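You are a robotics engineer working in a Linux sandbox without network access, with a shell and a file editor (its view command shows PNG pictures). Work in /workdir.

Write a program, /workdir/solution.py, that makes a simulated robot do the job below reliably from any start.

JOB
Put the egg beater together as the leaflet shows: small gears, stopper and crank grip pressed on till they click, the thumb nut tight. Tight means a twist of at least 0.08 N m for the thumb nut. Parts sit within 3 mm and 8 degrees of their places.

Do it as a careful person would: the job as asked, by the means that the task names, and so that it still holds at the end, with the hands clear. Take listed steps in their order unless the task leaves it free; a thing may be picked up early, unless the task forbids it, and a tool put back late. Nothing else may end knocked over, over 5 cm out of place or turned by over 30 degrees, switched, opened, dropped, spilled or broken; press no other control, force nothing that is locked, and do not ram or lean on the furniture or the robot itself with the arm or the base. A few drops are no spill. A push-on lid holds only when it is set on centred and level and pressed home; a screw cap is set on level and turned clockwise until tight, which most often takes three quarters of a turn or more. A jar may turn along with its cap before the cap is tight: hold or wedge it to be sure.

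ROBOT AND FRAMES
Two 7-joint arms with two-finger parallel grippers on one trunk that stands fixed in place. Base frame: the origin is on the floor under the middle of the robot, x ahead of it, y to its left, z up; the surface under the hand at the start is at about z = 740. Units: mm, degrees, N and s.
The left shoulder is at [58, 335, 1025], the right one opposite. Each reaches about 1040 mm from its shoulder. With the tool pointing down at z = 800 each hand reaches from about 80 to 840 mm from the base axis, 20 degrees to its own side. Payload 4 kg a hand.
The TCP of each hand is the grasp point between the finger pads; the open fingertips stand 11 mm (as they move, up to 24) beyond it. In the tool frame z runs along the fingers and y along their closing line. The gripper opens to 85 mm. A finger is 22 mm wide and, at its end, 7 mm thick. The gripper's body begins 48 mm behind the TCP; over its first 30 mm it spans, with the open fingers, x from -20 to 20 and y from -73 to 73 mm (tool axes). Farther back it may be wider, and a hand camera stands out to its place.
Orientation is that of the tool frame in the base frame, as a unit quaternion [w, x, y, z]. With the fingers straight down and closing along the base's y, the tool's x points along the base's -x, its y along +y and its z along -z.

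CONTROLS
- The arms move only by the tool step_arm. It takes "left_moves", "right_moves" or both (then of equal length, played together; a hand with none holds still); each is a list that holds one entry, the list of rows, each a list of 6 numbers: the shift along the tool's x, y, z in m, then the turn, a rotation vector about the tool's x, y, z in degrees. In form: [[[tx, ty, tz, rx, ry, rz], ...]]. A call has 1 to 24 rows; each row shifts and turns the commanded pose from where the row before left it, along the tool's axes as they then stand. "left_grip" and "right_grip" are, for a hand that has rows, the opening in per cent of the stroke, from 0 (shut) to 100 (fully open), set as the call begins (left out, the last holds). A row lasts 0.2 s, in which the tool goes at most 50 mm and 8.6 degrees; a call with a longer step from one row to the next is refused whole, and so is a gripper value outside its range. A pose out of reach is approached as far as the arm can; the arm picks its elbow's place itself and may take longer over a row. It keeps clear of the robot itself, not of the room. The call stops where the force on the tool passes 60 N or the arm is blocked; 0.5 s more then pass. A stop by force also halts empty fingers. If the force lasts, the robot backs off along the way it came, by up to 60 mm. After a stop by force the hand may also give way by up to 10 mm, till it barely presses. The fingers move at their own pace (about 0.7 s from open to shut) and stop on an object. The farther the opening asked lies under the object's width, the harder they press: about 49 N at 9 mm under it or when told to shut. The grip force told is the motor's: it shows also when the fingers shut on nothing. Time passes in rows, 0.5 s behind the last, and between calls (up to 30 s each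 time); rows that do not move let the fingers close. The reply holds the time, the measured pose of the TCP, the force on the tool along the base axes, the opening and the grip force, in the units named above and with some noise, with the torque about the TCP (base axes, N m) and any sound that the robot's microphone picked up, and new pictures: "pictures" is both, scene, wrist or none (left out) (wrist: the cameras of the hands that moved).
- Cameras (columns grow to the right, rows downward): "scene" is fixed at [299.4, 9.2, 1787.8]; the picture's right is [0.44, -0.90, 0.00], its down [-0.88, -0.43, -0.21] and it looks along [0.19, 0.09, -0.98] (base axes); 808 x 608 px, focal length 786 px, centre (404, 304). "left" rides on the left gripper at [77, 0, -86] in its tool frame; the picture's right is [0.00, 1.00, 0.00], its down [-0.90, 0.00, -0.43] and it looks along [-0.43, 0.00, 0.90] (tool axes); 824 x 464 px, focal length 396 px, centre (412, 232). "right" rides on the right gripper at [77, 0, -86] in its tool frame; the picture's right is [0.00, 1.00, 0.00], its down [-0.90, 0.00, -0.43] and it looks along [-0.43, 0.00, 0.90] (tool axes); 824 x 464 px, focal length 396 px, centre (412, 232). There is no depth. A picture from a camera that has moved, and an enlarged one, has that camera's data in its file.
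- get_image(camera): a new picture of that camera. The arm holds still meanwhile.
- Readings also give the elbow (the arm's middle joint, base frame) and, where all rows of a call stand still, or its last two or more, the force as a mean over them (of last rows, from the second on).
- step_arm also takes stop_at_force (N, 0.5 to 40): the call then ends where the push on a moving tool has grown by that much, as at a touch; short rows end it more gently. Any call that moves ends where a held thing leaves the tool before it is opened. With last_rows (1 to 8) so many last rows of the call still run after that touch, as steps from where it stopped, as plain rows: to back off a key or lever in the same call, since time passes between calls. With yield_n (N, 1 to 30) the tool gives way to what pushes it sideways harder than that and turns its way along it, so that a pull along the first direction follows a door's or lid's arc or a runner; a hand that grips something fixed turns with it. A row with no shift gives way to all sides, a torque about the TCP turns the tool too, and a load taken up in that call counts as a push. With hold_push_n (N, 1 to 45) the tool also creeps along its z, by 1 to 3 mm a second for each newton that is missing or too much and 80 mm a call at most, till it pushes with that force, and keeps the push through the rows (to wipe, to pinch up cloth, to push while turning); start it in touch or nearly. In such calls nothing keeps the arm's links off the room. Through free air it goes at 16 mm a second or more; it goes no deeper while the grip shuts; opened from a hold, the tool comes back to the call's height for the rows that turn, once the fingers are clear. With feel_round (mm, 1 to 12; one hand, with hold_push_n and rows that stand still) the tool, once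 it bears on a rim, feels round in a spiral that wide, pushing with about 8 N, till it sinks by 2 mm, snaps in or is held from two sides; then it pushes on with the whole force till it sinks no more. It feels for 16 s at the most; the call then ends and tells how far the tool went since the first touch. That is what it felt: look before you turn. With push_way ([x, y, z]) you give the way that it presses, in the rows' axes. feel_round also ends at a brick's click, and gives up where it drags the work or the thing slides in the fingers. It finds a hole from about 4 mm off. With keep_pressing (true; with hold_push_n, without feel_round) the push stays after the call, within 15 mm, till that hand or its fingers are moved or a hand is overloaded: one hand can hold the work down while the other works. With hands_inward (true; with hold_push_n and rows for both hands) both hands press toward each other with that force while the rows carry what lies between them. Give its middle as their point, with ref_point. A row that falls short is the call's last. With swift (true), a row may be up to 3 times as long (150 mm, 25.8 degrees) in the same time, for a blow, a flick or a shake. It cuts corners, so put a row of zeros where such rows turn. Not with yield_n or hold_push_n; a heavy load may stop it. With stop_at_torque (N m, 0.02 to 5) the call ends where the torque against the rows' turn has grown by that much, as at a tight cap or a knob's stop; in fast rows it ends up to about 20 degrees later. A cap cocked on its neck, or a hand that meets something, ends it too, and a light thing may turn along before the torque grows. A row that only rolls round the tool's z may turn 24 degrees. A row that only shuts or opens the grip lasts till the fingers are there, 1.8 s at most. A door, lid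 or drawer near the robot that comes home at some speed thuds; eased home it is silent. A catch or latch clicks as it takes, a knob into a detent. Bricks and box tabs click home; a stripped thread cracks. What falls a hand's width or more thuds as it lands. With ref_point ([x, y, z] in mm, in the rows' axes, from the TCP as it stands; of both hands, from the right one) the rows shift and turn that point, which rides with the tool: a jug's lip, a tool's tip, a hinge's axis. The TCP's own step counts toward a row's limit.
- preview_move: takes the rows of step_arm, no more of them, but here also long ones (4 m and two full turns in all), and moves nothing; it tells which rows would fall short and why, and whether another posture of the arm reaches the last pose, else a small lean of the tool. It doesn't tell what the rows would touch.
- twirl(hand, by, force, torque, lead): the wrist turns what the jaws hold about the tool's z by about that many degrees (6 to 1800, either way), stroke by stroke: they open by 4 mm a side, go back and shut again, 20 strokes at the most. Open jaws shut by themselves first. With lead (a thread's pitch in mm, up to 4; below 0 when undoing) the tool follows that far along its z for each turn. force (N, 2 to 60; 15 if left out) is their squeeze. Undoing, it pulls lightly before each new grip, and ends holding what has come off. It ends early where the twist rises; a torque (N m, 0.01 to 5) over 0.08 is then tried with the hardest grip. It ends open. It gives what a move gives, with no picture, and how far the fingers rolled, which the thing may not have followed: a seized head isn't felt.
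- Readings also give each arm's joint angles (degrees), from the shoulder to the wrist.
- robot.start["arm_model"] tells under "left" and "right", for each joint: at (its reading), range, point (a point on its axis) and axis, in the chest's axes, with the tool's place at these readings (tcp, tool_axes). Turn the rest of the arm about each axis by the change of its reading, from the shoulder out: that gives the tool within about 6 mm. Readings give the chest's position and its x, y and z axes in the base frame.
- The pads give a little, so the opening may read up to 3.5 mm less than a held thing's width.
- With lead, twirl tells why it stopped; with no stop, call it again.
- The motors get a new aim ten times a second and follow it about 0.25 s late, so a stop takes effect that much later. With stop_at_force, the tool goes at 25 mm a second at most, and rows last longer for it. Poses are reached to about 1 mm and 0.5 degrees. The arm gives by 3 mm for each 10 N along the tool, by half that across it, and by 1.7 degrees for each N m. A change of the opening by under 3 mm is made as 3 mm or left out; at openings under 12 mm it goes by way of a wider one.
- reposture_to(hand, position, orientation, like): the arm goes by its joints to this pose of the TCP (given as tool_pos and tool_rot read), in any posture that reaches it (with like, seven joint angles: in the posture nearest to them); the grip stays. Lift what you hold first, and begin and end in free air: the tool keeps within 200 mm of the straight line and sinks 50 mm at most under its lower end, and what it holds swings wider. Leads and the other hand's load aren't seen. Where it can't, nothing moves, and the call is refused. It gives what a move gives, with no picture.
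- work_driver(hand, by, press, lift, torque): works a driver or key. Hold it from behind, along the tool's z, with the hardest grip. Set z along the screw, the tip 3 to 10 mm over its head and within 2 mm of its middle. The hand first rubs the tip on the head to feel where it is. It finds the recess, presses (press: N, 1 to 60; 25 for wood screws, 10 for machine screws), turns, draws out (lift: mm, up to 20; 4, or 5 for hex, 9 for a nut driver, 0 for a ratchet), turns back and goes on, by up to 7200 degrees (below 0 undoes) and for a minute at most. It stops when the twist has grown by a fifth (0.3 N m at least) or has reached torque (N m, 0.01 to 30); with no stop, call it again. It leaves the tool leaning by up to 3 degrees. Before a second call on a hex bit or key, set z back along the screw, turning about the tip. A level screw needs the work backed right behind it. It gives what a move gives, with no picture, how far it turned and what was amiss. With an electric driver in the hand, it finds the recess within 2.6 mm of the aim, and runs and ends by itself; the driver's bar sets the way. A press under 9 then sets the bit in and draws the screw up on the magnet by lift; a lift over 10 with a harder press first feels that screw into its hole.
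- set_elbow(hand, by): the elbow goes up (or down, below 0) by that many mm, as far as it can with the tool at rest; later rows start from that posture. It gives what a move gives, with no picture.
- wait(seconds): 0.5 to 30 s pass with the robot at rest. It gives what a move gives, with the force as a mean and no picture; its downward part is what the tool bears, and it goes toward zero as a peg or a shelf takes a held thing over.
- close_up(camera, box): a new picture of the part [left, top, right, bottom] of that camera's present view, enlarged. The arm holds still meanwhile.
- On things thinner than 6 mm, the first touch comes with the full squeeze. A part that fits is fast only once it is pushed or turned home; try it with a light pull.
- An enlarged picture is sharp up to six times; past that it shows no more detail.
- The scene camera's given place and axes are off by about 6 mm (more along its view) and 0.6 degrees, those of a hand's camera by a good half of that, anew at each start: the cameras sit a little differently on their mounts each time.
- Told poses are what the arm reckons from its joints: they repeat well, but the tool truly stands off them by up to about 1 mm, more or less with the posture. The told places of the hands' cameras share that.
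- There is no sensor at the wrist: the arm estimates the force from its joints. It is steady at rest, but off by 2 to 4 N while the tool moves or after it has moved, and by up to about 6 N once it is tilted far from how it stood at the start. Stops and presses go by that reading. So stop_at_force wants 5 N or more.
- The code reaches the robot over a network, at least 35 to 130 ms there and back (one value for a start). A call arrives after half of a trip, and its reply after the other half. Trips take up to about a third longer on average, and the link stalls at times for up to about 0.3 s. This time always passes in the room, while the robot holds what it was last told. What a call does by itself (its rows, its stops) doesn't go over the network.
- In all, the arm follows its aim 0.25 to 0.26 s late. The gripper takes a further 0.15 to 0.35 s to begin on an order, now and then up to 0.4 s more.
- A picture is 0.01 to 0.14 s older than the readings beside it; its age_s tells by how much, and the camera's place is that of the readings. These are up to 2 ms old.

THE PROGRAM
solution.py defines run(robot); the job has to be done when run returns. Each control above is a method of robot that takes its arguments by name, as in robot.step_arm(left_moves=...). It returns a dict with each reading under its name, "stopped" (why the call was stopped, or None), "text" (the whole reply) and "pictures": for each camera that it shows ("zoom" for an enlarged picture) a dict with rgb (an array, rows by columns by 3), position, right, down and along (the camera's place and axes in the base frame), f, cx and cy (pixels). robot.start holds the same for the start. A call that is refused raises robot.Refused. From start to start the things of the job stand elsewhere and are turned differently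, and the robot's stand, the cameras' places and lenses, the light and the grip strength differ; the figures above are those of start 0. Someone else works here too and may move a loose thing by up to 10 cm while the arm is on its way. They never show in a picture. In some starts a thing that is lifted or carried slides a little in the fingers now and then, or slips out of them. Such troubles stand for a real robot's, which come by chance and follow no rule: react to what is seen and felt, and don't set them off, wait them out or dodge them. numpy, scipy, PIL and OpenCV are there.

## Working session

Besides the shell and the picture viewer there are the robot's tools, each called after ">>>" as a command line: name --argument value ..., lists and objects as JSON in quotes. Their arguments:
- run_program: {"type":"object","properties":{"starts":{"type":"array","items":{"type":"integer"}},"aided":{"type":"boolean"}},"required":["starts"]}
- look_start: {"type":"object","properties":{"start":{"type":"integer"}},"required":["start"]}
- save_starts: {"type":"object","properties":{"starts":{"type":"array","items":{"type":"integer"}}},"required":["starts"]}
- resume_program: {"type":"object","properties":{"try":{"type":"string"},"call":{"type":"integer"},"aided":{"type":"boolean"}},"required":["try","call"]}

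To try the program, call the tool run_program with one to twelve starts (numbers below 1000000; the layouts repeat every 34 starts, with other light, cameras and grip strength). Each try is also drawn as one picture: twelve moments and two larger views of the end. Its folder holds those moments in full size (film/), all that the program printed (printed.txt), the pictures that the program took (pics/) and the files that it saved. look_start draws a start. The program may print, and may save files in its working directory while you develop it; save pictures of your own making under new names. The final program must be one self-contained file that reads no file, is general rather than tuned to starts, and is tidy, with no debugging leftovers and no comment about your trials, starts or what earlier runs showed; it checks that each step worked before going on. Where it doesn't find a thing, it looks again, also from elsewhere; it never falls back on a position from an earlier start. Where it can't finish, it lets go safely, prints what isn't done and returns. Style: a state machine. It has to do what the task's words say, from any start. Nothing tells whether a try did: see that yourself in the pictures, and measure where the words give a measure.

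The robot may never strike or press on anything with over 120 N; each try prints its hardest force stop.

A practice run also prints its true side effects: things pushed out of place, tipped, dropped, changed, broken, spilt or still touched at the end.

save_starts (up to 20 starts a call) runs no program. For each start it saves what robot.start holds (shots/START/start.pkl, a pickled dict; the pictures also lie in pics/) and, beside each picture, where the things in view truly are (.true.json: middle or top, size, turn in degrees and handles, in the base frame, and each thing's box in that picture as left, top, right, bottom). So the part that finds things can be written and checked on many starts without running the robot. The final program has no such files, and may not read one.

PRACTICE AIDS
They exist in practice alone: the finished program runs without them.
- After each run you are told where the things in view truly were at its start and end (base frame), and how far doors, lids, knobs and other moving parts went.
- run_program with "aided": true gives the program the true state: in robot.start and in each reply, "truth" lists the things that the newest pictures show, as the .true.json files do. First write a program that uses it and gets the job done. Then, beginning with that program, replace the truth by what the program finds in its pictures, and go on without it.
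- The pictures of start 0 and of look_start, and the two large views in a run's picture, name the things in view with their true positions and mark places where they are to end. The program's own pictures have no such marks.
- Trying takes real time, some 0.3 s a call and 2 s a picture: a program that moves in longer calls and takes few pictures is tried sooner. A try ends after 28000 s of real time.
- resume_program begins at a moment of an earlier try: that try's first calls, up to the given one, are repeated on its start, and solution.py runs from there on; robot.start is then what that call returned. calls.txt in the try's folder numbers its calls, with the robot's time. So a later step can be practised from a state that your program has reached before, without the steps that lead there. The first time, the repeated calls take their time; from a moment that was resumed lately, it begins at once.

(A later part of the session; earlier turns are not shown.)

```bash
cd /workdir; cat src/40_kit.py; cat dev/log.py; cat dev/off.py; cat dev/askew.py; cat resume.sh lg.sh tr.sh
```

```text
# ---------------------------------------------------------------------------
# The kit and what stands round it
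# ---------------------------------------------------------------------------

TABLE = 740.0
MAT_THICKNESS = 8.0
MAT = TABLE + MAT_THICKNESS
MAT_HALF = np.array([170.0, 367.5])
WHISK_X = 44.0
FILLER = (69.0, -40.0)
CRANK_LENGTH = 58.0
DECK_OVER_TUB = 85.0
THREAD_PITCH = 1.25


def mat_shape():
    shape = Shape(180)
    shape.rounded_outline(*MAT_HALF, 20, MAT_THICKNESS, 60)
    shape.block((*-MAT_HALF, 0), (*MAT_HALF, MAT_THICKNESS))
    return shape


def leaflet_shape():
    """The leaflet leans back from its foot, which lies along y."""
    shape = Shape(360)
    corners = [(0, -210, 2.4), (0, 210, 2.4), (150, 210, 262), (150, -210, 262)]
    for a, b in zip(corners, corners[1:] + corners[:1]):
        shape.line(a, b, 40)
    for step in range(12):
        shape.block((12.5 * step - 3, -215, 22 * step), (200, 215, 22 * step + 26), opaque=False)
    return shape


def stand_shape():
    shape = Shape(180)
    shape.outline(rectangle(80, 30), 69, 24)
    shape.outline(rectangle(80, 30), 63.5, 8)
    shape.block((-80, -30, 63.5), (80, 30, 69))
    shape.block((-80, -34, 0), (80, 34, 6))
    for side in (-1, 1):
        shape.bore(21.1, 63.5, 69, (40 * side, 0), 40)
        shape.block((76 * side - 4, -30, 0), (76 * side + 4, 30, 63.5))
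    return shape


def tub_shape():
    shape = Shape(180)
    shape.rounded_outline(85, 55, 15, 78.5, 20)
    shape.rounded_outline(82.6, 52.6, 12.6, 78.5, 20)
    shape.rounded_outline(80, 50, 10, 0.3, 20)
    for side in (-1, 1):
        shape.block((-85, 53.7 * side - 1.3, 0), (85, 53.7 * side + 1.3, 80), opaque=False)
        shape.block((83.7 * side - 1.3, -55, 0), (83.7 * side + 1.3, 55, 80), opaque=False)
    return shape


def plate_shape():
    """The deck's bare plate, which shows whatever is built on it. The origin is the middle of the top face."""
    shape = Shape(360)
    shape.outline(rectangle(87, 60), 0, 24)
    shape.outline(rectangle(87, 60), -4.8, 12)
    shape.block((-87, -60, -4.8), (87, 60, 0))
    return shape


def deck_shape():
    shape = plate_shape()
    shape.block((-80, -50, -11), (80, 50, -4.8), opaque=False)
    for side in (-1, 1):
        shape.bore(21, -4.8, 0, (WHISK_X * side, 0), 40)
    shape.bore(7.9, -4.8, 0, FILLER, 20)
    shape.lathe([(12, 0), (12, 4)], count=24, flank=2)
    shape.lathe([(7, 4), (7, 30.7), (6, 31.7)], count=20, rims=(1, 2), flank=8)
    shape.lathe([(4, 31.7), (4, 40.7), (3, 41.7)], count=12, rims=(2,), flank=3)
    return shape


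def whisk_shape(spin_period=0):
    """The origin is under the flange; the stub points along z."""
    shape = Shape(spin_period)
    shape.lathe([(18.5, -5), (20.35, -3), (20.35, 0), (23.95, 0), (23.95, 3.7)], rims=(0, 1, 3, 4), count=48, flank=2)
    shape.lathe([(4, 3.7), (4, 15), (3, 16)], count=16, rims=(1, 2), flank=6)
    shape.lathe([(1.9, -58), (1.9, -5)], rims=(), flank=20)
    shape.bulk([(6, -62), (13, -54), (13, -26), (11, -19), (6, -10)])
    return shape


def with_gear(shape, z):
    shape.cog(12, 12.05, 15.64, 3.9, 2.35, z, z + 12.4)
    shape.bore(4.4, z, z + 12.4, count=32)
    return shape


def stopper_shape():
    shape = Shape()
    shape.lathe([(5.9, 0), (7.6, 1.7), (7.6, 5), (12, 5), (12, 17), (11, 18)], rims=(0, 1, 3, 4))
    return shape


def wheel_shape():
    """The crank points along x."""
    shape = Shape(360)
    shape.cog(26, 28.17, 31.68, 4.3, 2.3, 0, 10.85)
    shape.lathe([(14.9, 10.85), (14.9, 18.9)], flank=2)
    shape.bore(7.41, 0, 18.9, count=32)
    shape.block((10, -6.7, 14.5), (65.8, 6.7, 18))
    for z in (14.5, 18):
        shape.line((65.8, -6.7, z), (65.8, 6.7, z), 4)
        for y in (-6.7, 6.7):
            shape.line((15, y, z), (65.8, y, z), 12)
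    shape.lathe([(4, 18), (4, 31.85), (3, 32.85)], at=(CRANK_LENGTH, 0), count=16, rims=(1, 2), flank=4)
    return shape


def collar_shape():
    shape = Shape()
    shape.lathe([(12.3, 0), (13, 0.7), (13, 6.35), (12.3, 7.05)], rims=(1, 2), flank=3)
    shape.bore(7.5, 0, 7.05, count=40)
    return shape


def nut_shape():
    shape = Shape()
    shape.lathe([(15.05, 0), (15.05, 13.5), (13.05, 15.5)], flank=3)
    shape.bore(4.5, 0, 13, mouths=(0,))
    return shape


def grip_shape():
    """The bored, narrow end is at the origin."""
    shape = Shape()
    shape.lathe([(8.4, 0), (9.03, 0.65), (9.08, 14.7), (10.3, 23.4), (11.52, 32.1), (9.5, 34.1)],
                rims=(1, 4, 5), count=32, flank=6)
    shape.bore(4.36, 0, 15, mouths=(0,))
    return shape


@dataclass(frozen=True, eq=False)
class Hold:
    """A round stretch of a part that the pads can take; they come along the axis to one of some depths.

    An endwise hold has the pads on the part's two ends instead, and its depths count from the axis.
    """
    width: float
    span: tuple
    depths: tuple
    leans: tuple = tuple(range(-90, 91, 10))
    penalty: float = 0.0
    from_below: bool = False
    endwise: bool = False

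    def fills(self, gap):
        return self.width - 7.0 < gap < self.width + 3.0


@dataclass(frozen=True, eq=False)
class Kind:
    """A sort of thing; rests are the tilts at which it lies by itself on a flat top."""
    name: str
    shape: Shape
    colours: str = ""
    rests: tuple = (0,)
    holds: tuple = ()


def end_hold(low, high, depths=(5, 1.5, -2)):
    return Hold(round(high - low), (low, high), depths, penalty=2.0, endwise=True)


SLIGHT = tuple(range(-40, 41, 10))
THREAD_HOLD = Hold(8, (32, 41), (33,))
LOW_WHISK_HOLDS = (Hold(48, (0, 3.7), (-5,), penalty=3.0),
                   Hold(48, (0, 3.7), (8.5,), penalty=3.0, from_below=True),
                   Hold(26, (-50, -26), (-26, -36), (-90, -75, -60, 60, 75, 90), 2.5, from_below=True))

MAT_KIND = Kind("mat", mat_shape())
LEAFLET = Kind("leaflet", leaflet_shape())
STAND = Kind("whisk stand", stand_shape())
TUB = Kind("tub", tub_shape())
PLATE = Kind("deck plate", plate_shape())
DECK = Kind("deck", deck_shape(), "wood", (0,), (Hold(14, (4, 30), (8,), SLIGHT),))
WHISK = Kind("whisk", whisk_shape(), "wood", (79,),
             (Hold(8, (4, 15), (5.2,)), *LOW_WHISK_HOLDS, end_hold(-5, 3.7, (-13.5,))))
GEAR = Kind("small gear", with_gear(Shape(30), 0), "red", (0,), (Hold(31, (0, 12), (2, 5)),))
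GEARED_WHISK = Kind("whisk with its gear", with_gear(whisk_shape(30), 4), "wood red", (79, 130),
                    (Hold(31, (4, 16), (6, 9)), *LOW_WHISK_HOLDS))
WHISKS = (WHISK, GEARED_WHISK)
STOPPER = Kind("stopper", stopper_shape(), "yellow", (0, 90),
               (Hold(24, (5, 17), (6.6, 10)), Hold(24, (5, 17), (16, 13, 21), penalty=1.0, from_below=True),
                end_hold(0, 18)))
WHEEL = Kind("crank wheel", wheel_shape(), "red", (0,),
             (Hold(30, (11, 19), (12.2,), SLIGHT), Hold(63, (0, 11), (2.5, 5), SLIGHT, 0.6)))
COLLAR = Kind("collar", collar_shape(), "grey", (0,), (Hold(26, (0.7, 6.4), (1.3, 2.6)),))
NUT = Kind("thumb nut", nut_shape(), "grey", (0, 90),
           (Hold(30, (0, 13.5), (3, 6)), Hold(30, (0, 13.5), (12, 9, 18), penalty=1.0, from_below=True),
            end_hold(0, 15.5)))
GRIP = Kind("crank grip", grip_shape(), "wood", (86, 0),
            (Hold(23, (28, 32), (16, 21)), Hold(23, (20, 28), (32.5,), penalty=1.0, from_below=True), end_hold(0, 34)))


@dataclass(eq=False)
class Thing:
    kind: Kind
    pose: Pose
    built_in: bool = False

    @property
    def shape(self):
        return self.kind.shape

    @property
    def hull(self):
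        return self.pose.apply(self.shape.hull)

    @property
    def pieces(self):
        return [self.pose.apply(piece) for piece in self.shape.pieces]

    @property
    def middle(self):
        return self.pose.apply(self.shape.middle)


# ---- dev: logging
import pickle, time, builtins, io, sys, os, traceback
LOG=open('log.txt','w') if 'OFFLINE' not in globals() else sys.stdout; T0=time.time(); CALLS=[0]; TRUTH={}; NV=[0]; STOP_AFTER=None
np.set_printoptions(precision=2,suppress=True,linewidth=220)
def log(*a): builtins.print(*a,file=LOG,flush=True)
def pack(v): return dict(jpg=cv2.imencode('.png',v.rgb)[1],told=(v.told.p,v.told.R),f=v.f,centre=v.centre,tool=(v.tool.p,v.tool.R),gap=v.gap,side=getattr(v,'side',None),mount=(v.lens.mount.p,v.lens.mount.R),cast=v.lens.cast)
def ps(p): return f"{p.p} t{p.tilt:.1f}@{bearing(p.axis):.0f} y{p.yaw:.1f}"
KINDS={k.name:k for k in (MAT_KIND,LEAFLET,STAND,TUB,DECK,WHISK,GEAR,GEARED_WHISK,STOPPER,WHEEL,COLLAR,NUT,GRIP,PLATE)}
SHAPES={id(k.shape):k for k in KINDS.values()}
class Spy:
    def __init__(s,r): s._r=r; s.start=r.start; s.Refused=r.Refused
    def __getattr__(s,n):
        f=getattr(s._r,n)
        def call(**k):
            CALLS[0]+=1
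            try: r=f(**k)
            except s.Refused as e: log(f'   #{CALLS[0]} {n} REFUSED {e}'); raise
            if 'truth' in r and r.get('pictures'): TRUTH['now']=r['truth']
            opts={a:b for a,b in k.items() if not a.endswith('_moves') and a not in('position','orientation','like','push_way','hand','ref_point')}
            if n not in('preview_move','get_image','close_up'):
                side=k.get('hand') or ('left' if 'left_moves' in k else 'right')
                extra=[l for l in r['text'].split('\n') if l.strip() and not l.startswith(('left_','right_','time','chest','truth')) and 'joints allow' not in l]
                if (opts and list(opts.values())!=[100.0] and n!='reposture_to') or r['stopped'] or extra:
                    log(f"   #{CALLS[0]} {n} {side[0]} { {a[:9]:(round(b,1) if isinstance(b,float) else b) for a,b in opts.items()} } -> {np.array(r[side+'_tool_pos'])} F{np.array(r[side+'_contact_force'])} M{np.array(r[side+'_moment'])} gap {r[side+'_finger_gap']} g{r[side+'_grasp_force']}",'STOP '+r['stopped'].split(': ')[-1][:70] if r['stopped'] and 'as was asked' not in r['stopped'] else 'TOUCH' if r['stopped'] else '',' / '.join(l for l in extra if not l.startswith('stopped in row'))[:200])
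            elif n=='preview_move' and 'fall short' in r['text']: log(f'   #{CALLS[0]} preview short')
            return r
        return call
class Saver(pickle.Pickler):
    def persistent_id(s,o):
        if isinstance(o,Kind): return ('kind',o.name)
        if isinstance(o,Spy): return ('robot',)
        if isinstance(o,BaseException): return ('class','Trouble')
        if isinstance(o,Grasp): return ('grasp',)+next((k.name,i) for k in KINDS.values() if k.holds and o.hold in k.holds for i,g in enumerate(grasps(k)) if g is o)
        if isinstance(o,View): return ('view',o.n,o.lens)
        if isinstance(o,type) and globals().get(o.__name__) is o and o.__name__ not in('Rotation',): return ('class',o.__name__)
class Loader(pickle.Unpickler):
    def persistent_load(s,i):
        if i[0]=='kind': return KINDS[i[1]]
        if i[0]=='robot': return s.robot
        if i[0]=='grasp': return grasps(KINDS[i[1]])[i[2]]
        if i[0]=='class': return globals()[i[1]]
        if i[0]=='view': return load_view(s.folder,i[1],i[2])
def load_view(folder,n,lens=None):
    path=f'{folder}/v{n:03d}.pkl'
    while not os.path.exists(path): folder=open(folder+'/parent.txt').read(); path=f'{folder}/v{n:03d}.pkl'
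    d=pickle.load(open(path,'rb')); R=d['told'][1]
    if lens is None: lens=Lens(); lens.mount=Pose(*d['mount']); lens.cast=d['cast']
    v=View(dict(rgb=cv2.imdecode(d['jpg'],1),right=R[:,0],down=R[:,1],along=R[:,2],position=d['told'][0],f=d['f'],cx=d['centre'][0]+.5,cy=d['centre'][1]+.5),lens,Pose(*d['tool']),d['gap']); v.n=n; v.side=d['side']; v.truth=d.get('truth'); return v
class FakeStart: start=pickle.load(open('/workdir/shots/0/start.pkl','rb'))
def load_state(folder,call,robot):
    l=Loader(open(f'{folder}/s{call:04d}.pkl','rb')); l.robot=robot; l.folder=folder
    name,nv,job=l.load()
    job.__dict__.setdefault('crank_settings',0); job.__dict__.setdefault('looked_over',False); job.__dict__.setdefault('deck_just_found',False); job.work.__dict__.setdefault('deck_seat',job.work.steps[1].part and job.work.steps[1].part.pose)
    for s in job.work.steps:
        if s.__dict__.pop('fastened',False): setattr(s,'tight' if s.fastening=='screw' else 'engaged',True)
    for a in job.arms: a.force=np.zeros(3); a.outstretched=Arm(FakeStart,a.side,job.world).outstretched
    return name,nv,job
_look=Arm.look
def look(self,*a,**k):
    v=_look(self,*a,**k); NV[0]+=1; v.n=NV[0]; v.side=self.side
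    pickle.dump(dict(pack(v),truth=TRUTH.get('now')),open(f'v{v.n:03d}.pkl','wb')); return v
Arm.look=look
QUIET=[1 if 'OFFLINE' in globals() else 0]
def spy_on(name,text):
    f=globals()[name]
    def g(*a,**k):
        QUIET[0]+=1
        try: r=f(*a,**k)
        finally: QUIET[0]-=1
        if not QUIET[0]: log('   '+name,text(r,*a,**k))
        return r
    globals()[name]=g
def gdesc(g): t=g.holding[0]; return f"{'S' if t.angle(g.taking[0])>1 else ''}w{g.hold.width}{'b' if g.hold.from_below else ''}L{angle_between(t.axis,UP if g.hold.from_below else -UP)*(-1 if t.R[2,0]<0 else 1):.0f}"
def vs(views): return 'v'+','.join(str(v.n) for v in views[:4])
for _n in('fit','fit_closely'): spy_on(_n,lambda r,shape,pose,views,reach,freedom=FREE,*a,**k: f"{SHAPES[id(shape)].name} {vs(views)} f{freedom.shape[1]} {ps(r[0])} d{r[0].p-pose.p} a{r[0].angle(pose):.1f} ok {r[1]:.2f}")
spy_on('fit_held',lambda r,shape,pose,view: f"{SHAPES[id(shape)].name} {vs([view])} {ps(r[0])} d{r[0].p-pose.p} a{angle_between(r[0].axis,pose.axis):.1f} ok {r[1]:.2f}")
spy_on('recognise',lambda r,kind,near,spread,views,*a,**k: f"{kind.name} {vs(views)} {r[1]:.2f} {r[0] and ps(r[0].pose)}")
spy_on('find_large',lambda r,kind,*a,**k: f"{kind.name} {r[1]:.2f} {ps(r[0].pose)}")
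spy_on('find_parts',lambda r,kind,*a,**k: f"{kind.name} {[(ps(t.pose),round(m,2)) for t,m in r]}")
spy_on('calibrate',lambda r,shape,pose,views: f"{ps(r[0])} {r[1]:.2f} mount {views[0].lens.mount.p} {np.degrees(Rotation.from_matrix(views[0].lens.mount.R).as_rotvec())}")
def _state(name):
    f=getattr(Assembly,name)
    def g(self,*a):
        extra=''
        if name=='pick': p=self.plan; extra=f"{p.arm.side} cost {p.cost:.1f} {gdesc(p.grasp)} relay {self.relaying} way {p.way_out} tool-tilt {angle_between((self.part.pose@p.taking).axis,-UP):.0f}"
        if name=='recover': extra='TROUBLE '+str(self.trouble)[:200]+' at '+' '.join(f'{f.name}:{f.lineno}' for f in traceback.extract_tb(self.trouble.__traceback__)[1:] if f.name!='g')
        if name=='judge': extra=f'offset {np.array(self.work.offset(self.step))} tilt {self.part.pose.tilt:.1f} engaged {self.step.engaged} tight {self.step.tight}'
        log(f"== {name} @{CALLS[0]} t{time.time()-T0:.0f}",self.step.name if self.step else '',extra,*a)
        if not os.path.exists(f's{CALLS[0]:04d}.pkl'): Saver(open(f's{CALLS[0]:04d}.pkl','wb')).dump((name,NV[0],self))
        if STOP_AFTER and name=='next_step' and any(s.done and STOP_AFTER in s.name for s in self.work.steps): return None
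        return f(self,*a)
    g.raw=f; g.__name__=name; setattr(Assembly,name,g)
for _n in 'survey calibrate look_afresh take_stock next_step search_seat search_table reseat_deck locate choose_grasp sight_tub pick lay_down carry align set_down press tighten check judge review finish recover look_it_over set_crank sight_crank leave_in_place'.split():
    if hasattr(Assembly,_n): _state(_n)
def quiet_method(cls,name,text):
    f=getattr(cls,name)
    def g(self,*a,**k):
        QUIET[0]+=1
        try: r=f(self,*a,**k)
        finally: QUIET[0]-=1
        t=text(self,r,*a)
        if t and not QUIET[0]: log('   '+name,t)
        return r
    setattr(cls,name,g)
quiet_method(Work,'track_crank',lambda s,r,*a: s.step_for(WHEEL).done and f'{s.crank_turn():.1f}')
quiet_method(Work,'rides_on_rim',lambda s,r,*a: r and ps(s.base.pose))
quiet_method(Lookout,'still_shows',lambda s,r,t: f'{t.kind.name} {r}')
_height=Assembly.height
def height(self):
    h=_height(self); log(f'   height {h:.2f}'); return h
Assembly.height=height
def run(robot):
    try: Assembly(Spy(robot)).run()
    except Exception: log(traceback.format_exc()); builtins.print(traceback.format_exc()[-300:])
    log('real',time.time()-T0)
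# offline: exec(open('/workdir/dev/off.py').read())
OFFLINE=True
exec(open('/workdir/dev/vt.py').read()); load_all(); load('dev/log.py')
class FakeRobot:
    Refused=RuntimeError
    def __init__(s,n=0): s.start=pickle.load(open(f'/workdir/shots/{n%34}/start.pkl','rb'))
def rundir(n,s=None): return sorted(glob.glob(f'/workdir/runs/{n:03d}_start{"*" if s is None else s}'))[0]
def state(d,call): return load_state(d,call,FakeRobot())[2]
def show(views,things,out='/workdir/v/a.png',cols=2,scale=1.0,tol=0.3): mont([draw(v,[(t.shape,t.pose) for t in things],tol) for v in views],out,cols,scale,[v.n for v in views])
import re
def stock(d):
    l=Loader(open(d+'/stock.pkl','rb')); l.robot=FakeRobot(); l.folder=d; job=l.load()[2]
    for m in list(re.finditer(r'fit (deck|whisk stand) v\[(.*?)\] L',open(d+'/log.txt').read())):
        th=job.world.the(KINDS[m[1]]); V=[load_view(d,n) for n in eval(m[2])]; lens=job.arms[V[0].side=='right'].lens
        for v in V: v.lens=lens
        th.pose=calibrate(th.shape,Pose((*th.pose.p[:2],759 if th.kind is DECK else 748)).spun(th.pose.yaw),V)[0]
    return job
def cases(kinds=None,runs=(14,)):
    for d in sorted(sum([glob.glob(f'/workdir/runs/{r:03d}_*') for r in runs],[])):
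        if not os.path.exists(d+'/parts.pkl'): continue
        job=stock(d)
        for name,t,ns in pickle.load(open(d+'/parts.pkl','rb')):
            if kinds is None or KINDS[name] in kinds:
                V=[load_view(d,n) for n in ns]
                for v in V: v.lens=job.arms[v.side=='right'].lens
                yield d,job,KINDS[name],t,V

_check=Assembly.check; STAGED=[0]
def check(self):
    if not STAGED[0]:
        STAGED[0]=1; deck=self.work.base; nut=self.work.step_for(NUT)
        handle,hold=(nut.part,NUT.holds[0]) if nut.done else (deck,THREAD_HOLD)
        post=Pose(handle.pose.p); off=post.spun(ANGLE).shifted(OFF)
        arm,grip=self.reach_first(plan_strokes(self.arms,handle,hold),lambda g:([post.raised(35)@g,post@g,off@g],hold.width+PLAY))
        arm.touch(post@grip,3,9); arm.set_gap(0)
        arm.go([post.raised(10)@grip,off.raised(10)@grip],4.0); arm.touch(off.raised(4)@grip,1.2,8); arm.set_gap(hold.width+PLAY); arm.withdraw()
    return _check(self)
Assembly.check=check
#!/bin/bash
# usage: resume.sh runs/NNN_startS CALL [dev files]; then call resume_program(try, CALL)
cd /workdir; d=$1; c=$2; shift; shift
cat > /tmp/resume.py <<X

def run(robot):
    folder='/workdir/$d'; open('parent.txt','w').write(folder); CALLS[0]=$c
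    spy=Spy(robot); spy.start=dict(robot.start)
    name,NV[0],job=load_state(folder,$c,spy)
    try: job.go_on(getattr(job,name))
    except Exception: log(traceback.format_exc()); builtins.print(traceback.format_exc()[-300:])
    log('real',time.time()-T0)
X
./build.sh dev/log.py /tmp/resume.py "$@"
#!/bin/bash
# lg.sh run start [from-pattern] [n lines] [width]
f=/workdir/runs/$(printf %03d $1)_start$2/log.txt
sed -n "/${3:-next_step}/,\$p" $f | sed -E 's/\[ +/[/g; s/ +/ /g; s/ M\[[^]]*\]//; s/step_arm //; s/fit_closely/fc/; s/ t0.0@-?[0-9]+//; s/([0-9]\.[0-9])[0-9]/\1/g; s/; the commanded pose.*//; s/ g[0-9.]+ / /; s/(left|right)_grip?/g/' | grep -v '^== \(next_step\|choose_grasp\|carry\|set_down\)\|preview short' | uniq | head -${4:-100} | cut -c1-${5:-170}
#!/bin/bash
# tr.sh RUN [starts]: troubles and odd judgements
r=$(printf %03d $1); shift
for d in $(if [ $# -gt 0 ]; then for s in "$@"; do echo /workdir/runs/${r}_start$s; done; else ls -d /workdir/runs/${r}_*; fi); do echo "# ${d##*start} $(tail -1 $d/log.txt | cut -c1-9) $(tail -1 $d/printed.txt | cut -c1-60)"
grep "TROUBLE\|Error\|REFUSED" $d/log.txt | sed -E 's/== recover //; s/ t[0-9]+ / /; s/TROUBLE/:/; s/; the commanded pose is now the measured one//; s/ (pressed (on|in)|on the (post|tub)|in its hole)//; s/was stopped in row/stop/' | cut -c1-150 | head -${N:-4}; done
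```

```bash
cd /workdir; ./lg.sh 33 76 "next_step" 40 200; cat src/60_arm.py
```

```text
== locate @92 t537 deck on the tub 
 fc deck v27,28 f4 [600.1 374.9 759.0] y8.1 d[0.4 0.4 0.0] a0.0 ok 0.9
== sight_tub @100 t550 deck on the tub 
 fc tub v29 f3 [605.3 165.1 748. ] y164.5 d[0. 0.2 0. ] a0.0 ok 0.8
== pick @103 t553 deck on the tub left cost 0.0 w14L0 relay False way [0. 0. 1.] tool-tilt 0
 #105 l {'g': 28.2} -> [599.3 376. 836.6] F[0.1 0.8 -0.5] gap 24.0 
 fc deck v30 f3 [600.0 374.8 759.0] y8.0 d[-0.0 -0.0 -0. ] a0.0 ok 0.8
 #108 l {'stop_at_f': 9.0} -> [599.8 374.7 791.2] F[-0.2 0.1 0.7] gap 24.0 
 #109 l {'g': 0.0} -> [599.7 374.6 791. ] F[0.2 0.2 0.8] gap 14.0 
== align @113 t574 deck on the tub 
 fit_held deck v31 [605.2 166.3 848.6] t0.2@-160 y164.5 d[-0.9 0.1 -0.6] a0.3 ok 0.9
 height 10.7
 #118 l {'stop_at_f': 8.0} -> [606.1 164.3 874. ] F[-0.1 -0.4 -2.1] gap 14.0 
 height 8.4
 #122 l {'stop_at_f': 8.0} -> [606.8 164.8 865. ] F[-0.7 -0.2 -0.1] gap 14.0 TOUCH 
 height -0.5
== leave_in_place @122 t593 deck on the tub 
 #123 l {'g': 28.2} -> [606.8 164.8 865. ] F[-0.6 0.1 -0.5] gap 24.0 
== check @124 t596 deck on the tub 
 fc deck v32,33 f6 [605.5 164.5 833.4] t0.2@92 y164.5 d[-0.0 -0.5 1.0] a0.4 ok 0.9
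== judge @130 t604 deck on the tub offset [0.7 0.4] tilt 0.2 engaged False tight False
== review @130 t604 deck on the tub 
== locate @130 t604 first whisk in its hole 
 recognise whisk v34,35 0.7 [440.1 -74.4 771.8] t79.2@-58 y26.2
== pick @138 t621 first whisk in its hole right cost 2.7 w8L-30 relay False way [0. 0. 1.] tool-tilt 49
 #141 r {'g': 21.2} -> [464.8 -122.7 840.5] F[2.6 -0.5 0.8] gap 17.6 
 #142 r {'g': 21.2} -> [473.8 -129.4 812.9] F[1.5 -1.5 1. ] gap 17.6 
 fc whisk v36 f3 [439.8 -75.0 771.8] t79.2@-58 y26.2 d[-0.2 -0.6 -0.0] a0.1 ok 0.7
 #145 r {'stop_at_f': 9.0} -> [455. -99.9 783.8] F[2.7 -1.7 0.9] gap 17.6 
 #146 r {'g': 0.0} -> [454.9 -99.9 783.6] F[2.4 -1.9 1. ] gap 8.0 
== align @149 t642 first whisk in its hole 
 fit_held whisk v37 [563.3 176.4 904.5] t1.3@-36 y29.6 d[-1.0 0.2 0.7] a1.2 ok 0.7
 fc deck v38 f3 [605.1 164.8 833. ] y164.5 d[-0.3 0.3 0. ] a0.0 ok 0.8
 fit deck v38 f4 [604.9 164.8 833.2] y164.5 d[-0.1 -0.0 0.2] a0.0 ok 0.8
 height 65.1
 #155 r {'stop_at_f': 8.0} -> [557.2 176. 870.7] F[1.5 -1.4 1.5] gap 8.0 
 height 7.4
 #159 r {'stop_at_f': 8.0} -> [558.1 176. 863.2] F[2.6 -0.5 5.6] gap 8.0 
 height 0.0
== leave_in_place @159 t667 first whisk in its hole 


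# ---------------------------------------------------------------------------
# An arm with its gripper and its camera
# ---------------------------------------------------------------------------

STILL = [0.0] * 6
STAND_OFF = 45.0


class Trouble(Exception):
    """A move or a step did not come out as planned."""


class OutOfReach(Trouble):
    pass


def backed(tool, mm):
    return tool.shifted(-mm * tool.axis)


def sweep(start, goal, twist, count):
    """Poses on the straight way from start to goal, the tool rolling by twist on the way."""
    swing = Rotation.from_matrix(goal.R @ turn(UP, -twist) @ start.R.T).as_rotvec()
    return [start.nudged(share * np.concatenate([goal.p - start.p, swing])).spun(share * twist)
            for share in np.linspace(0.0, 1.0, count + 1)]


def twists(start, goal):
    """The rolls about the tool's axis that lead to the goal: the short way round, then the long way."""
    normal = np.cross(start.axis, goal.axis)
    swung = turn(normal, angle_between(start.axis, goal.axis)) @ start.R if normal.any() else start.R
    short = bearing((swung.T @ goal.R)[:, 0])
    return short, short - math.copysign(360.0, short)


def roof(heights):
    """The lowest concave line over evenly spaced heights."""
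    line = np.array(heights, float)
    for i, j in itertools.combinations(range(len(line)), 2):
        line[i:j + 1] = np.maximum(line[i:j + 1], np.linspace(heights[i], heights[j], j - i + 1))
    return line


def row_between(a, b):
    vector = Rotation.from_matrix(a.R.T @ b.R).as_rotvec(degrees=True)
    return [float(v) for v in (*(a.local(b.p) / 1000.0), *vector)]


class Arm:
    UPPER_ARM, FOREARM = 421.0, 314.0
    ELBOW_UP = [0, 20, 0, 80, 0, 80, 0]
    ROWS_A_CALL = 24
    TRAVEL_MARGIN = 18.0
    LOWEST_FLIGHT = MAT + 62.0
    GIVE_ASIDE = 0.12
    PRESS_FORCES = (11.0, 18.0, 25.0, 32.0, 39.0, 45.0, 45.0)

    def __init__(self, robot, side, world):
        self.robot, self.side, self.world = robot, side, world
        self.outward = 1.0 if side == "left" else -1.0
        self.shoulder = np.array(robot.start["chest position"]) + robot.start["arm_model"][side]["point"][1]
        self.home = Pose((380.0, 520.0 * self.outward, 1070.0), frame(-UP, heading(0.0)))
        self.outstretched = Pose((600.0, 520.0 * self.outward, 1180.0), frame((1.0, 0.0, -0.6), UP))
        self.lens = Lens()
        picture = robot.start["pictures"][side]
        self.picture_size = np.array(picture["rgb"].shape[1::-1], float)
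        self.focal_length, self.picture_centre = picture["f"], np.array([picture["cx"], picture["cy"]])
        self.load = None
        self.partner = None
        self.heard_click = False
        self.read(robot.start)

    def read(self, reply):
        w, x, y, z = reply[f"{self.side}_tool_rot"]
        self.tool = Pose(reply[f"{self.side}_tool_pos"], Rotation.from_quat([x, y, z, w]).as_matrix())
        self.gap = float(reply[f"{self.side}_finger_gap"])
        self.joints = np.array(reply[f"{self.side}_joint angles"], float)
        self.force = np.array(reply[f"{self.side}_contact_force"], float)
        self.twist = float(reply[f"{self.side}_moment"][2])
        self.heard_click |= bool(re.search(r"heard:.*(snap|click)", reply.get("text", "")))
        return reply

    # Reach

    def strain(self, pose):
        """0 for a pose that is easy with the elbow up, 1 at the edge of the arm's reach."""
        out = pose.p - WRIST_TO_TCP * pose.axis - self.shoulder
        span = float(np.linalg.norm(out))
        way = out / span
        along = (self.UPPER_ARM ** 2 - self.FOREARM ** 2 + span ** 2) / (2 * span)
        elbow = along * way + math.sqrt(max(self.UPPER_ARM ** 2 - along ** 2, 0.0)) * unit(UP - way[2] * way)
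        wrist_bend = angle_between(out - elbow, pose.axis)
        return max(0.0, (span - 620) / 105, (380 - span) / 100, (wrist_bend - 92) / 20, (200 - out[0]) / 100)

    def can_follow(self, poses):
        rows = [row_between(a, b) for a, b in zip([self.tool] + poses, poses)]
        try:
            reply = self.robot.preview_move(**{f"{self.side}_moves": [rows]})
        except self.robot.Refused:
            return False
        return "fall short" not in reply["text"]

    # Moves

    def step(self, rows, **options):
        """Run rows, in as many calls as they need; stop at the first call that is stopped."""
        if "opening" in options:
            options[f"{self.side}_grip"] = float(np.clip(100.0 * options.pop("opening") / STROKE, 0.0, 100.0))
        for first in range(0, len(rows), self.ROWS_A_CALL):
            batch = {f"{self.side}_moves": [rows[first:first + self.ROWS_A_CALL]]}
            reply = self.read(self.robot.step_arm(**batch, **options))
            if reply["stopped"]:
                break
        return reply

    def follow(self, poses, stride=45.0, **options):
        """Go straight from pose to pose, pausing at sharp corners."""
        rows, last, way = [], self.tool, None
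        for pose in poses:
            if pose.distance(last) > 5.0:
                if way is not None and angle_between(way, pose.p - last.p) > 45:
                    rows.append(STILL)
                way = pose.p - last.p
            count = max(1, math.ceil(max(pose.distance(last) / stride, pose.angle(last) / 8.4)))
            stops = [last.towards(pose, k / count) for k in range(count + 1)]
            rows += [row_between(a, b) for a, b in zip(stops, stops[1:])]
            last = pose
        return self.step(rows, **options)

    def go(self, poses, stride=45.0, **options):
        """Follow poses through free air, and make sure of arriving."""
        for path in (poses, poses[-1:]):
            stopped = self.follow(path, stride, **options)["stopped"]
            if stopped:
                raise Trouble(f"the {self.side} arm was {stopped}")
            if self.tool.distance(poses[-1]) < 6.0 and self.tool.angle(poses[-1]) < 4.0:
                return
            if self.tool.distance(poses[-1]) > 25.0 or self.tool.angle(poses[-1]) > 10.0:
                break
        raise OutOfReach(f"the {self.side} arm fell short")

    def settle(self, goal):
        """Take out what is left of the way to a pose."""
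        for _ in range(3):
            if self.tool.distance(goal) > 0.3 or self.tool.angle(goal) > 0.3:
                self.go([goal], 10.0)

    def touch(self, goal, stride, force):
        """Go slowly towards a pose till something pushes back; tell whether it did."""
        return bool(self.follow([goal], stride, stop_at_force=force)["stopped"])

    def bear_down(self, rows, force, **options):
        """Run rows while the tool pushes straight down."""
        return self.step(rows, hold_push_n=force, push_way=(self.tool.R.T @ -UP).tolist(), **options)

    def press(self, further=0.0):
        """Push down harder and harder till something clicks, if need be some mm further still, and ease off.

        The arm bends aside under the load, and is steered against that, so as not to tip the work.
        """
        touch, calm = self.tool, self.force

        def push(force):
            aim = touch.p + self.GIVE_ASIDE * (self.force - calm)
            self.bear_down([row_between(self.tool, Pose((*aim[:2], self.tool.p[2]), touch.R))] + [STILL] * 4, force)

        for most in self.PRESS_FORCES:
            push(most)
            if self.heard_click:
                break
        if further and not self.heard_click:
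            self.follow([self.tool.raised(-further)], 0.5)
        for force in (*np.arange(min(self.force[2] - calm[2], most) - 9.0, 5.0, -9.0), 2.0, 2.0):
            push(float(force))

    def set_gap(self, opening):
        self.step([STILL], opening=opening)

    def withdraw(self):
        self.follow([backed(self.tool, STAND_OFF)], 10.0)

    def skin(self):
        """Points all over the gripper and what it holds."""
        skin = gripper_skin(round(self.gap))
        return skin if self.load is None else np.vstack([skin, self.load.hull])

    def route(self, start, goal, twist, skin):
        """Corners of a way that rises as far as it must to clear what lies between."""
        count = int(np.clip(max(goal.distance(start) / 35, abs(twist) / 20, goal.angle(start) / 20), 2, 16))
        poses = sweep(start, goal, twist, count)
        rises = np.array([max(0.0, self.LOWEST_FLIGHT - pose.apply(skin)[:, 2].min()) for pose in poses])
        blocked = np.arange(count + 1)
        while len(blocked) and rises.max() < 320:
            room = self.world.clearance([poses[k].raised(rises[k]) for k in blocked], skin, (), self.TRAVEL_MARGIN)
            blocked = blocked[room < self.TRAVEL_MARGIN]
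            rises[blocked] += 12.0
        padded = np.pad(rises, 1)
        rises = roof(np.maximum(rises, 0.6 * np.maximum(padded[:-2], padded[2:])))
        return [pose.raised(rise) for pose, rise in zip(poses, rises)] + [goal]

    def find_route(self, goal, onward, skin):
        spare_roll = [goal.spun(12.0), goal.spun(-12.0)] if onward else []
        for twist in twists(self.tool, goal):
            path = self.route(self.tool, goal, twist, skin)
            if self.can_follow(path + spare_roll + list(onward)):
                return path
        return None

    def travel(self, goal, onward=(), opening=None):
        """Go to a pose in free air, in a posture from which the onward poses are in reach too."""
        self.partner.go_home()
        skin, options = self.skin(), {}
        if opening is not None:
            skin, options = np.vstack([skin, gripper_skin(round(opening))]), {"opening": opening}
        path = self.find_route(goal, onward, skin)
        if path is None:
            self.go_home(tidy=True)
            path = self.find_route(goal, onward, skin)
        if path is None:
            raise OutOfReach(f"the {self.side} arm finds no way")
        self.go(path, 45.0 if self.load is None else 32.0, **options)

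    def go_home(self, tidy=False):
        """Leave the work free, and straighten out a posture that has drifted."""
        if self.tool.distance(self.home) > 10.0 or self.tool.angle(self.home) > 5.0:
            path = self.find_route(self.home, (), self.skin())
            if path is None:
                self.follow([self.tool.raised(max(self.home.p[2] - self.tool.p[2], 1.0))])
            else:
                self.go(path)
        if tidy or self.tool.distance(self.home) > 10.0 or np.abs(self.joints[[2, 4]]).max() > 45.0:
            if not self.reposture(self.home):
                self.reposture(self.outstretched)
                self.reposture(self.home)
        if self.tool.distance(self.home) > 10.0:
            raise OutOfReach(f"the {self.side} arm cannot get home")

    def reposture(self, pose):
        """Go to a pose by the joints, ending with the elbow up; tell whether a way was found."""
        x, y, z, w = Rotation.from_matrix(pose.R).as_quat().tolist()
        for _ in range(3):
            with contextlib.suppress(self.robot.Refused):
                self.read(self.robot.reposture_to(hand=self.side, position=pose.p.tolist(),
                                                  orientation=[w, x, y, z], like=self.ELBOW_UP))
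                return True
        return False

    # Pictures

    def would_see(self, points, tool, gap):
        """The share of some points that the camera shows past the fingers, with the tool at a pose."""
        points = tool.local(points)
        q = CAMERA_IN_TOOL.local(points)
        framed = np.all(self.focal_length * np.abs(q[:, :2]) < q[:, 2:] * self.picture_size / 2, axis=1)
        return float(np.mean(framed & ~behind_fingers(CAMERA_IN_TOOL.p, points, gap)))

    def look(self, point=None, radius=None):
        """A picture from the hand's camera: all of it, or enlarged round a point."""
        if point is None:
            picture = self.robot.get_image(camera=self.side)["pictures"][self.side]
        else:
            picture = self.robot.close_up(camera=self.side, box=self.box_round(point, radius))["pictures"]["zoom"]
        return View(picture, self.lens, self.tool, self.gap)

    def box_round(self, point, radius):
        size = self.picture_size
        q = (self.tool @ CAMERA_IN_TOOL @ self.lens.mount).local(point)
        scale = self.focal_length / max(q[2], 20.0)
        half = size / 2 * np.clip(2 * radius * scale / size[1], 1 / 6, 1.0)
        middle = np.clip(self.picture_centre + scale * q[:2], half, size - half)
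        return [int(round(v)) for v in (*(middle - half), *(middle + half))]
```

```bash
cd /workdir; cat src/65_finding.py; cat /tmp/t10.py; df -h /workdir | tail -1; du -sh runs
```

```text
# ---------------------------------------------------------------------------
# Finding things in pictures
# ---------------------------------------------------------------------------

MAT_TINT = np.array([-0.20, -0.14])
# The range of each colour's depth, and of its hue.
COLOURS = {"red": (0.2, 9, -30, 33), "yellow": (0.6, 9, 66, 110), "wood": (0.15, 0.85, 33, 105),
           "grey": (0, 0.17, -180, 181)}
SURE, PLAIN, LIKELY = 0.88, 0.5, 0.3


def has_colour(tints, kind):
    depth = np.hypot(tints[..., 0], tints[..., 1])
    hue = np.degrees(np.arctan2(tints[..., 1], tints[..., 0]))
    ranges = (COLOURS[name] for name in kind.colours.split())
    return np.any([(depth >= pale) & (depth < deep) & (hue >= first) & (hue < last)
                   for pale, deep, first, last in ranges], axis=0)


def learn_cast(views, mat):
    """Set a camera's grey point from the mat, whose own tint is known."""
    patch = mat.pose.apply(level_shifts(160, 355, 10) + UP * MAT_THICKNESS)
    views[0].lens.cast = np.median(np.vstack([view.sample(view.raw_tints, patch) for view in views]), axis=0) - MAT_TINT


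def colour_share(thing, views):
    """In the two views that suit it best, how much of a thing shows in its own colour."""
    shares = []
    for view in views:
        tints = view.sample(view.raw_tints, thing.pose.apply(thing.shape.core)) - view.lens.cast
        if len(tints) > 10:
            shares.append(float(has_colour(tints, thing.kind).mean()))
    return float(np.mean(sorted(shares)[-2:] or [0.0]))


def find_large(kind, poses, shifts, views):
    """A large thing that stands level, and how well the pictures bear it out."""
    results = []
    for pose in scan(kind.shape, poses, shifts, views, 6.0, 5):
        for turned in (pose, pose.spun(180)) if kind is DECK else (pose,):
            results.append(fit(kind.shape, turned, views, 13.0, LEVEL, tolerance=2.5))
    pose, merit = max(results, key=lambda result: result[1])
    return Thing(kind, pose), merit


def resting(shape, R, middle, floor):
    """The pose with that rotation whose middle is over a point and whose lowest point is on a floor."""
    p = np.array(middle, float) - R @ shape.middle
    p[2] = floor - (shape.hull @ R[2]).min()
    return Pose(p, R)


@functools.lru_cache(maxsize=None)
def attitudes(kind, tilts=None):
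    """The ways that a part may lie: at some tilts, or at any."""
    period = kind.shape.spin_period
    spins = np.arange(0.0, period, 6.0 if tilts else 10.0) if period else (0.0,)
    steepest = {DECK: 40, WHEEL: 40, GEAR: 90, COLLAR: 90}.get(kind, 180)
    step = 8.0 if tilts else 15.0 if kind is WHISK else 18.0
    result = []
    for tilt in tilts or np.arange(0.0, steepest + 1, step):
        count = max(1, round(360 * math.sin(math.radians(tilt)) / step))
        result += [turn(heading(360 * k / count), tilt) @ turn(UP, spin) for k in range(count) for spin in spins]
    return result


def best_views(views, point, world, skip=()):
    """The views that show a point, the plainest first."""
    marks = point + ring(10.0, 0.0, 6)
    rated = []
    for view in views:
        shown = (view.frames(marks, 8.0) & ~view.fingers_hide(marks)).mean()
        if shown > 0.8:
            shown *= 0.05 + world.in_sight(marks, view.camera.p, skip)
            rated.append((shown * view.f / np.linalg.norm(view.camera.p - point), view))
    rated.sort(key=lambda item: -item[0])
    return [view for worth, view in rated if worth > 0.4 * rated[0][0]]


def recognise(kind, near, spread, views, world, skip=()):
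    """A part of this kind within spread of a place, whichever way it lies, and how well it fits.

    skip holds the part as it was thought to lie, if it has been seen before.
    """
    shape = kind.shape
    views = best_views(views, near, world, skip)[:4]
    if not views:
        return None, 0.0
    screens = world.screens(near, skip)
    slack = 0.1 * shape.radius ** 0.85 + 0.5 / float(views[0].scale(near))
    floors = world.floors_near(near)
    floors += [z for z in (thing.hull[:, 2].min() for thing in skip) if np.abs(np.subtract(floors, z)).min() > 3.0]
    floors.sort(key=lambda z: abs(z - near[2]))
    grid = level_shifts(spread, spread, slack)
    shifts = np.vstack([grid + UP * (floor - floors[0]) for floor in floors])

    def rated(pose, merit):
        thing = Thing(kind, pose)
        merit *= min(1.0, 0.2 + colour_share(thing, views)) * min(1.0, 2.0 * evenness(shape, pose, views, screens))
        return thing, merit * math.exp(-(max(0.0, world.hovering(thing, skip) - 3.0) / 8.0) ** 2)

    def candidates(tilts, keep):
        poses = [resting(shape, R, near, floors[0]) for R in attitudes(kind, tilts)]
        return scan(shape, poses, shifts, views[:2], slack, keep, screens)

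    usual = [rated(*fit(shape, pose, views, 2.2 * slack, LEVEL, screens)) for pose in candidates(kind.rests, 4)]
    others = [rated(*fit(shape, pose, views, 2.2 * slack, FREE, screens)) for pose in candidates(None, 6)]
    usual, other = (max(results, key=lambda result: result[1]) for results in (usual, others))
    results = [rated(*fit_closely(shape, thing.pose, views, 2.0 * slack, FREE, screens))
               for thing in (usual[0], other[0], *skip)]
    thing, merit = max(results, key=lambda result: result[1])
    if thing.pose.tilt < 4.0 and 0 in kind.rests:
        thing.pose = fit(shape, Pose(thing.pose.p, frame(UP, thing.pose.R[:, 0])), views, 1.0, UPRIGHT, screens)[0]
    return thing, merit


def colour_spots(kind, views, world):
    """Places where the pictures show a patch of a part's colour, and of about its size, that is not explained."""
    area, lift = 2.0 * kind.shape.radius ** 2, min(0.45 * kind.shape.radius, 22.0)
    covered = any(deck.built_in for deck in world.all(DECK))
    places = []
    for view in views:
        known = [piece for thing in world.things if thing.kind not in (MAT_KIND, TUB) for piece in thing.pieces]
        mask = has_colour(view.tints, kind) & ~view.fingers & ~view.cover(known, 2)
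        mask = cv2.morphologyEx(mask.astype(np.uint8), cv2.MORPH_OPEN, disc(2))
        _, _, stats, centres = cv2.connectedComponentsWithStats(mask)
        for size, centre in zip(stats[1:, cv2.CC_STAT_AREA], centres[1:]):
            low, high = (view.on_level(centre, z + lift) for z in (MAT, MAT + DECK_OVER_TUB))
            place = high if covered and world.shelf(high) else low
            share = size / float(view.scale(place)) ** 2 / area
            if 0.05 < share < 5.0 and world.in_work_area(place):
                places.append((math.exp(-abs(math.log(share / 0.7))), place))
    spots = []
    for worth, place in sorted(places, key=lambda item: -item[0]):
        spot = next((spot for spot in spots if np.linalg.norm(spot[1] - place) < 0.9 * kind.shape.radius), None)
        if spot is None:
            spots.append([worth, place])
        else:
            spot[0] += worth
    return [place for _, place in sorted(spots, key=lambda spot: -spot[0])]


def outline_spots(kind, views, world, count):
    """Places where the pictures show the outline of a grey part standing upright."""
    mat = world.the(MAT_KIND)
    places = mat.pose.apply(level_shifts(*WORK_AREA, 2.5) + UP * (MAT_THICKNESS - 2.0))
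    places = places[world.distances(places + 8.0 * UP, ground=False) > 8.0]
    for deck in world.all(DECK):
        places = np.vstack([places, deck.pose.apply(level_shifts(87, 60, 2.5))])
    return [pose.apply(kind.shape.middle) for pose in
            scan(kind.shape, [Pose(mat.pose.p)], places - mat.pose.p, views, 2.5, count)]


def find_parts(kind, wanted, views, world, phantoms=()):
    """Look all over the work area for loose parts of a kind, but not where phantoms were; each with its merit."""
    spots = colour_spots(kind, views, world)[:wanted + 4 + len(phantoms)]
    if kind.colours == "grey":
        spots = outline_spots(kind, views, world, 4 + len(phantoms)) + spots[:3]
    found, known = [], (*phantoms, *world.all(kind), *world.all(GEARED_WHISK))
    for spot in spots:
        if any(merit > SURE and np.linalg.norm(thing.middle - spot) < kind.shape.radius for thing, merit in found):
            continue
        thing, merit = recognise(kind, spot, 0.45 * kind.shape.radius + 5.0, views, world)
        if merit < LIKELY or any(world.overlap(thing, other) for other in known):
            continue
        if not any(world.overlap(thing, other) for other, m in found if m >= merit):
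            found = [(other, m) for other, m in found if not world.overlap(thing, other)] + [(thing, merit)]
        if sum(merit > SURE for _, merit in found) >= wanted:
            break
    return sorted(found, key=lambda item: -item[1])[:wanted]
exec(open('/workdir/dev/off.py').read())
out=[]
for d in sorted(glob.glob('/workdir/runs/033_*')+glob.glob('/workdir/runs/030_*')+glob.glob('/workdir/runs/029_*'))[int(sys.argv[1])::2]:
    txt=open(d+'/log.txt').read()
    m=re.findall(r'== judge @(\d+) t\d+ deck',txt)
    if not m: continue
    job=state(d,int(m[-1])); V=job.views; tub=job.work.steps[0].part; deck=job.part
    sc=[(deck.shape,deck.pose)]
    t=[t for t in V[-1].truth or [] if t['name']=='beater tub']
    pose,merit=fit_closely(tub.shape,tub.pose,V,4.0,LEVEL,sc,4)
    n=sum(len(Matches(v,tub.shape,pose,1.0,sc).points) for v in V)
    wrong=[fit_closely(tub.shape,tub.pose.shifted(tub.pose.R@o),V,4.0,LEVEL,sc,4) for o in ((10,0,0),(-10,0,0),(0,10,0),(0,-10,0),(25,0,0),(0,-25,0))]
    print(d[-11:],n,round(merit,2),(pose.p[:2]-t[0]['centre'][:2]).round(1) if t else '',[round(w[1],2) for w in wrong if w[0].distance(pose)>4],flush=True)
    if '033_start76' in d or '033_start97' in d: mont([draw(v,[(tub.shape,pose)],0.6) for v in V],f'/workdir/v/tub{d[-2:]}.png',2,0.75,[v.n for v in V])
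/dev/vda        252G   11G   71G  13% /
8.4G	runs
```

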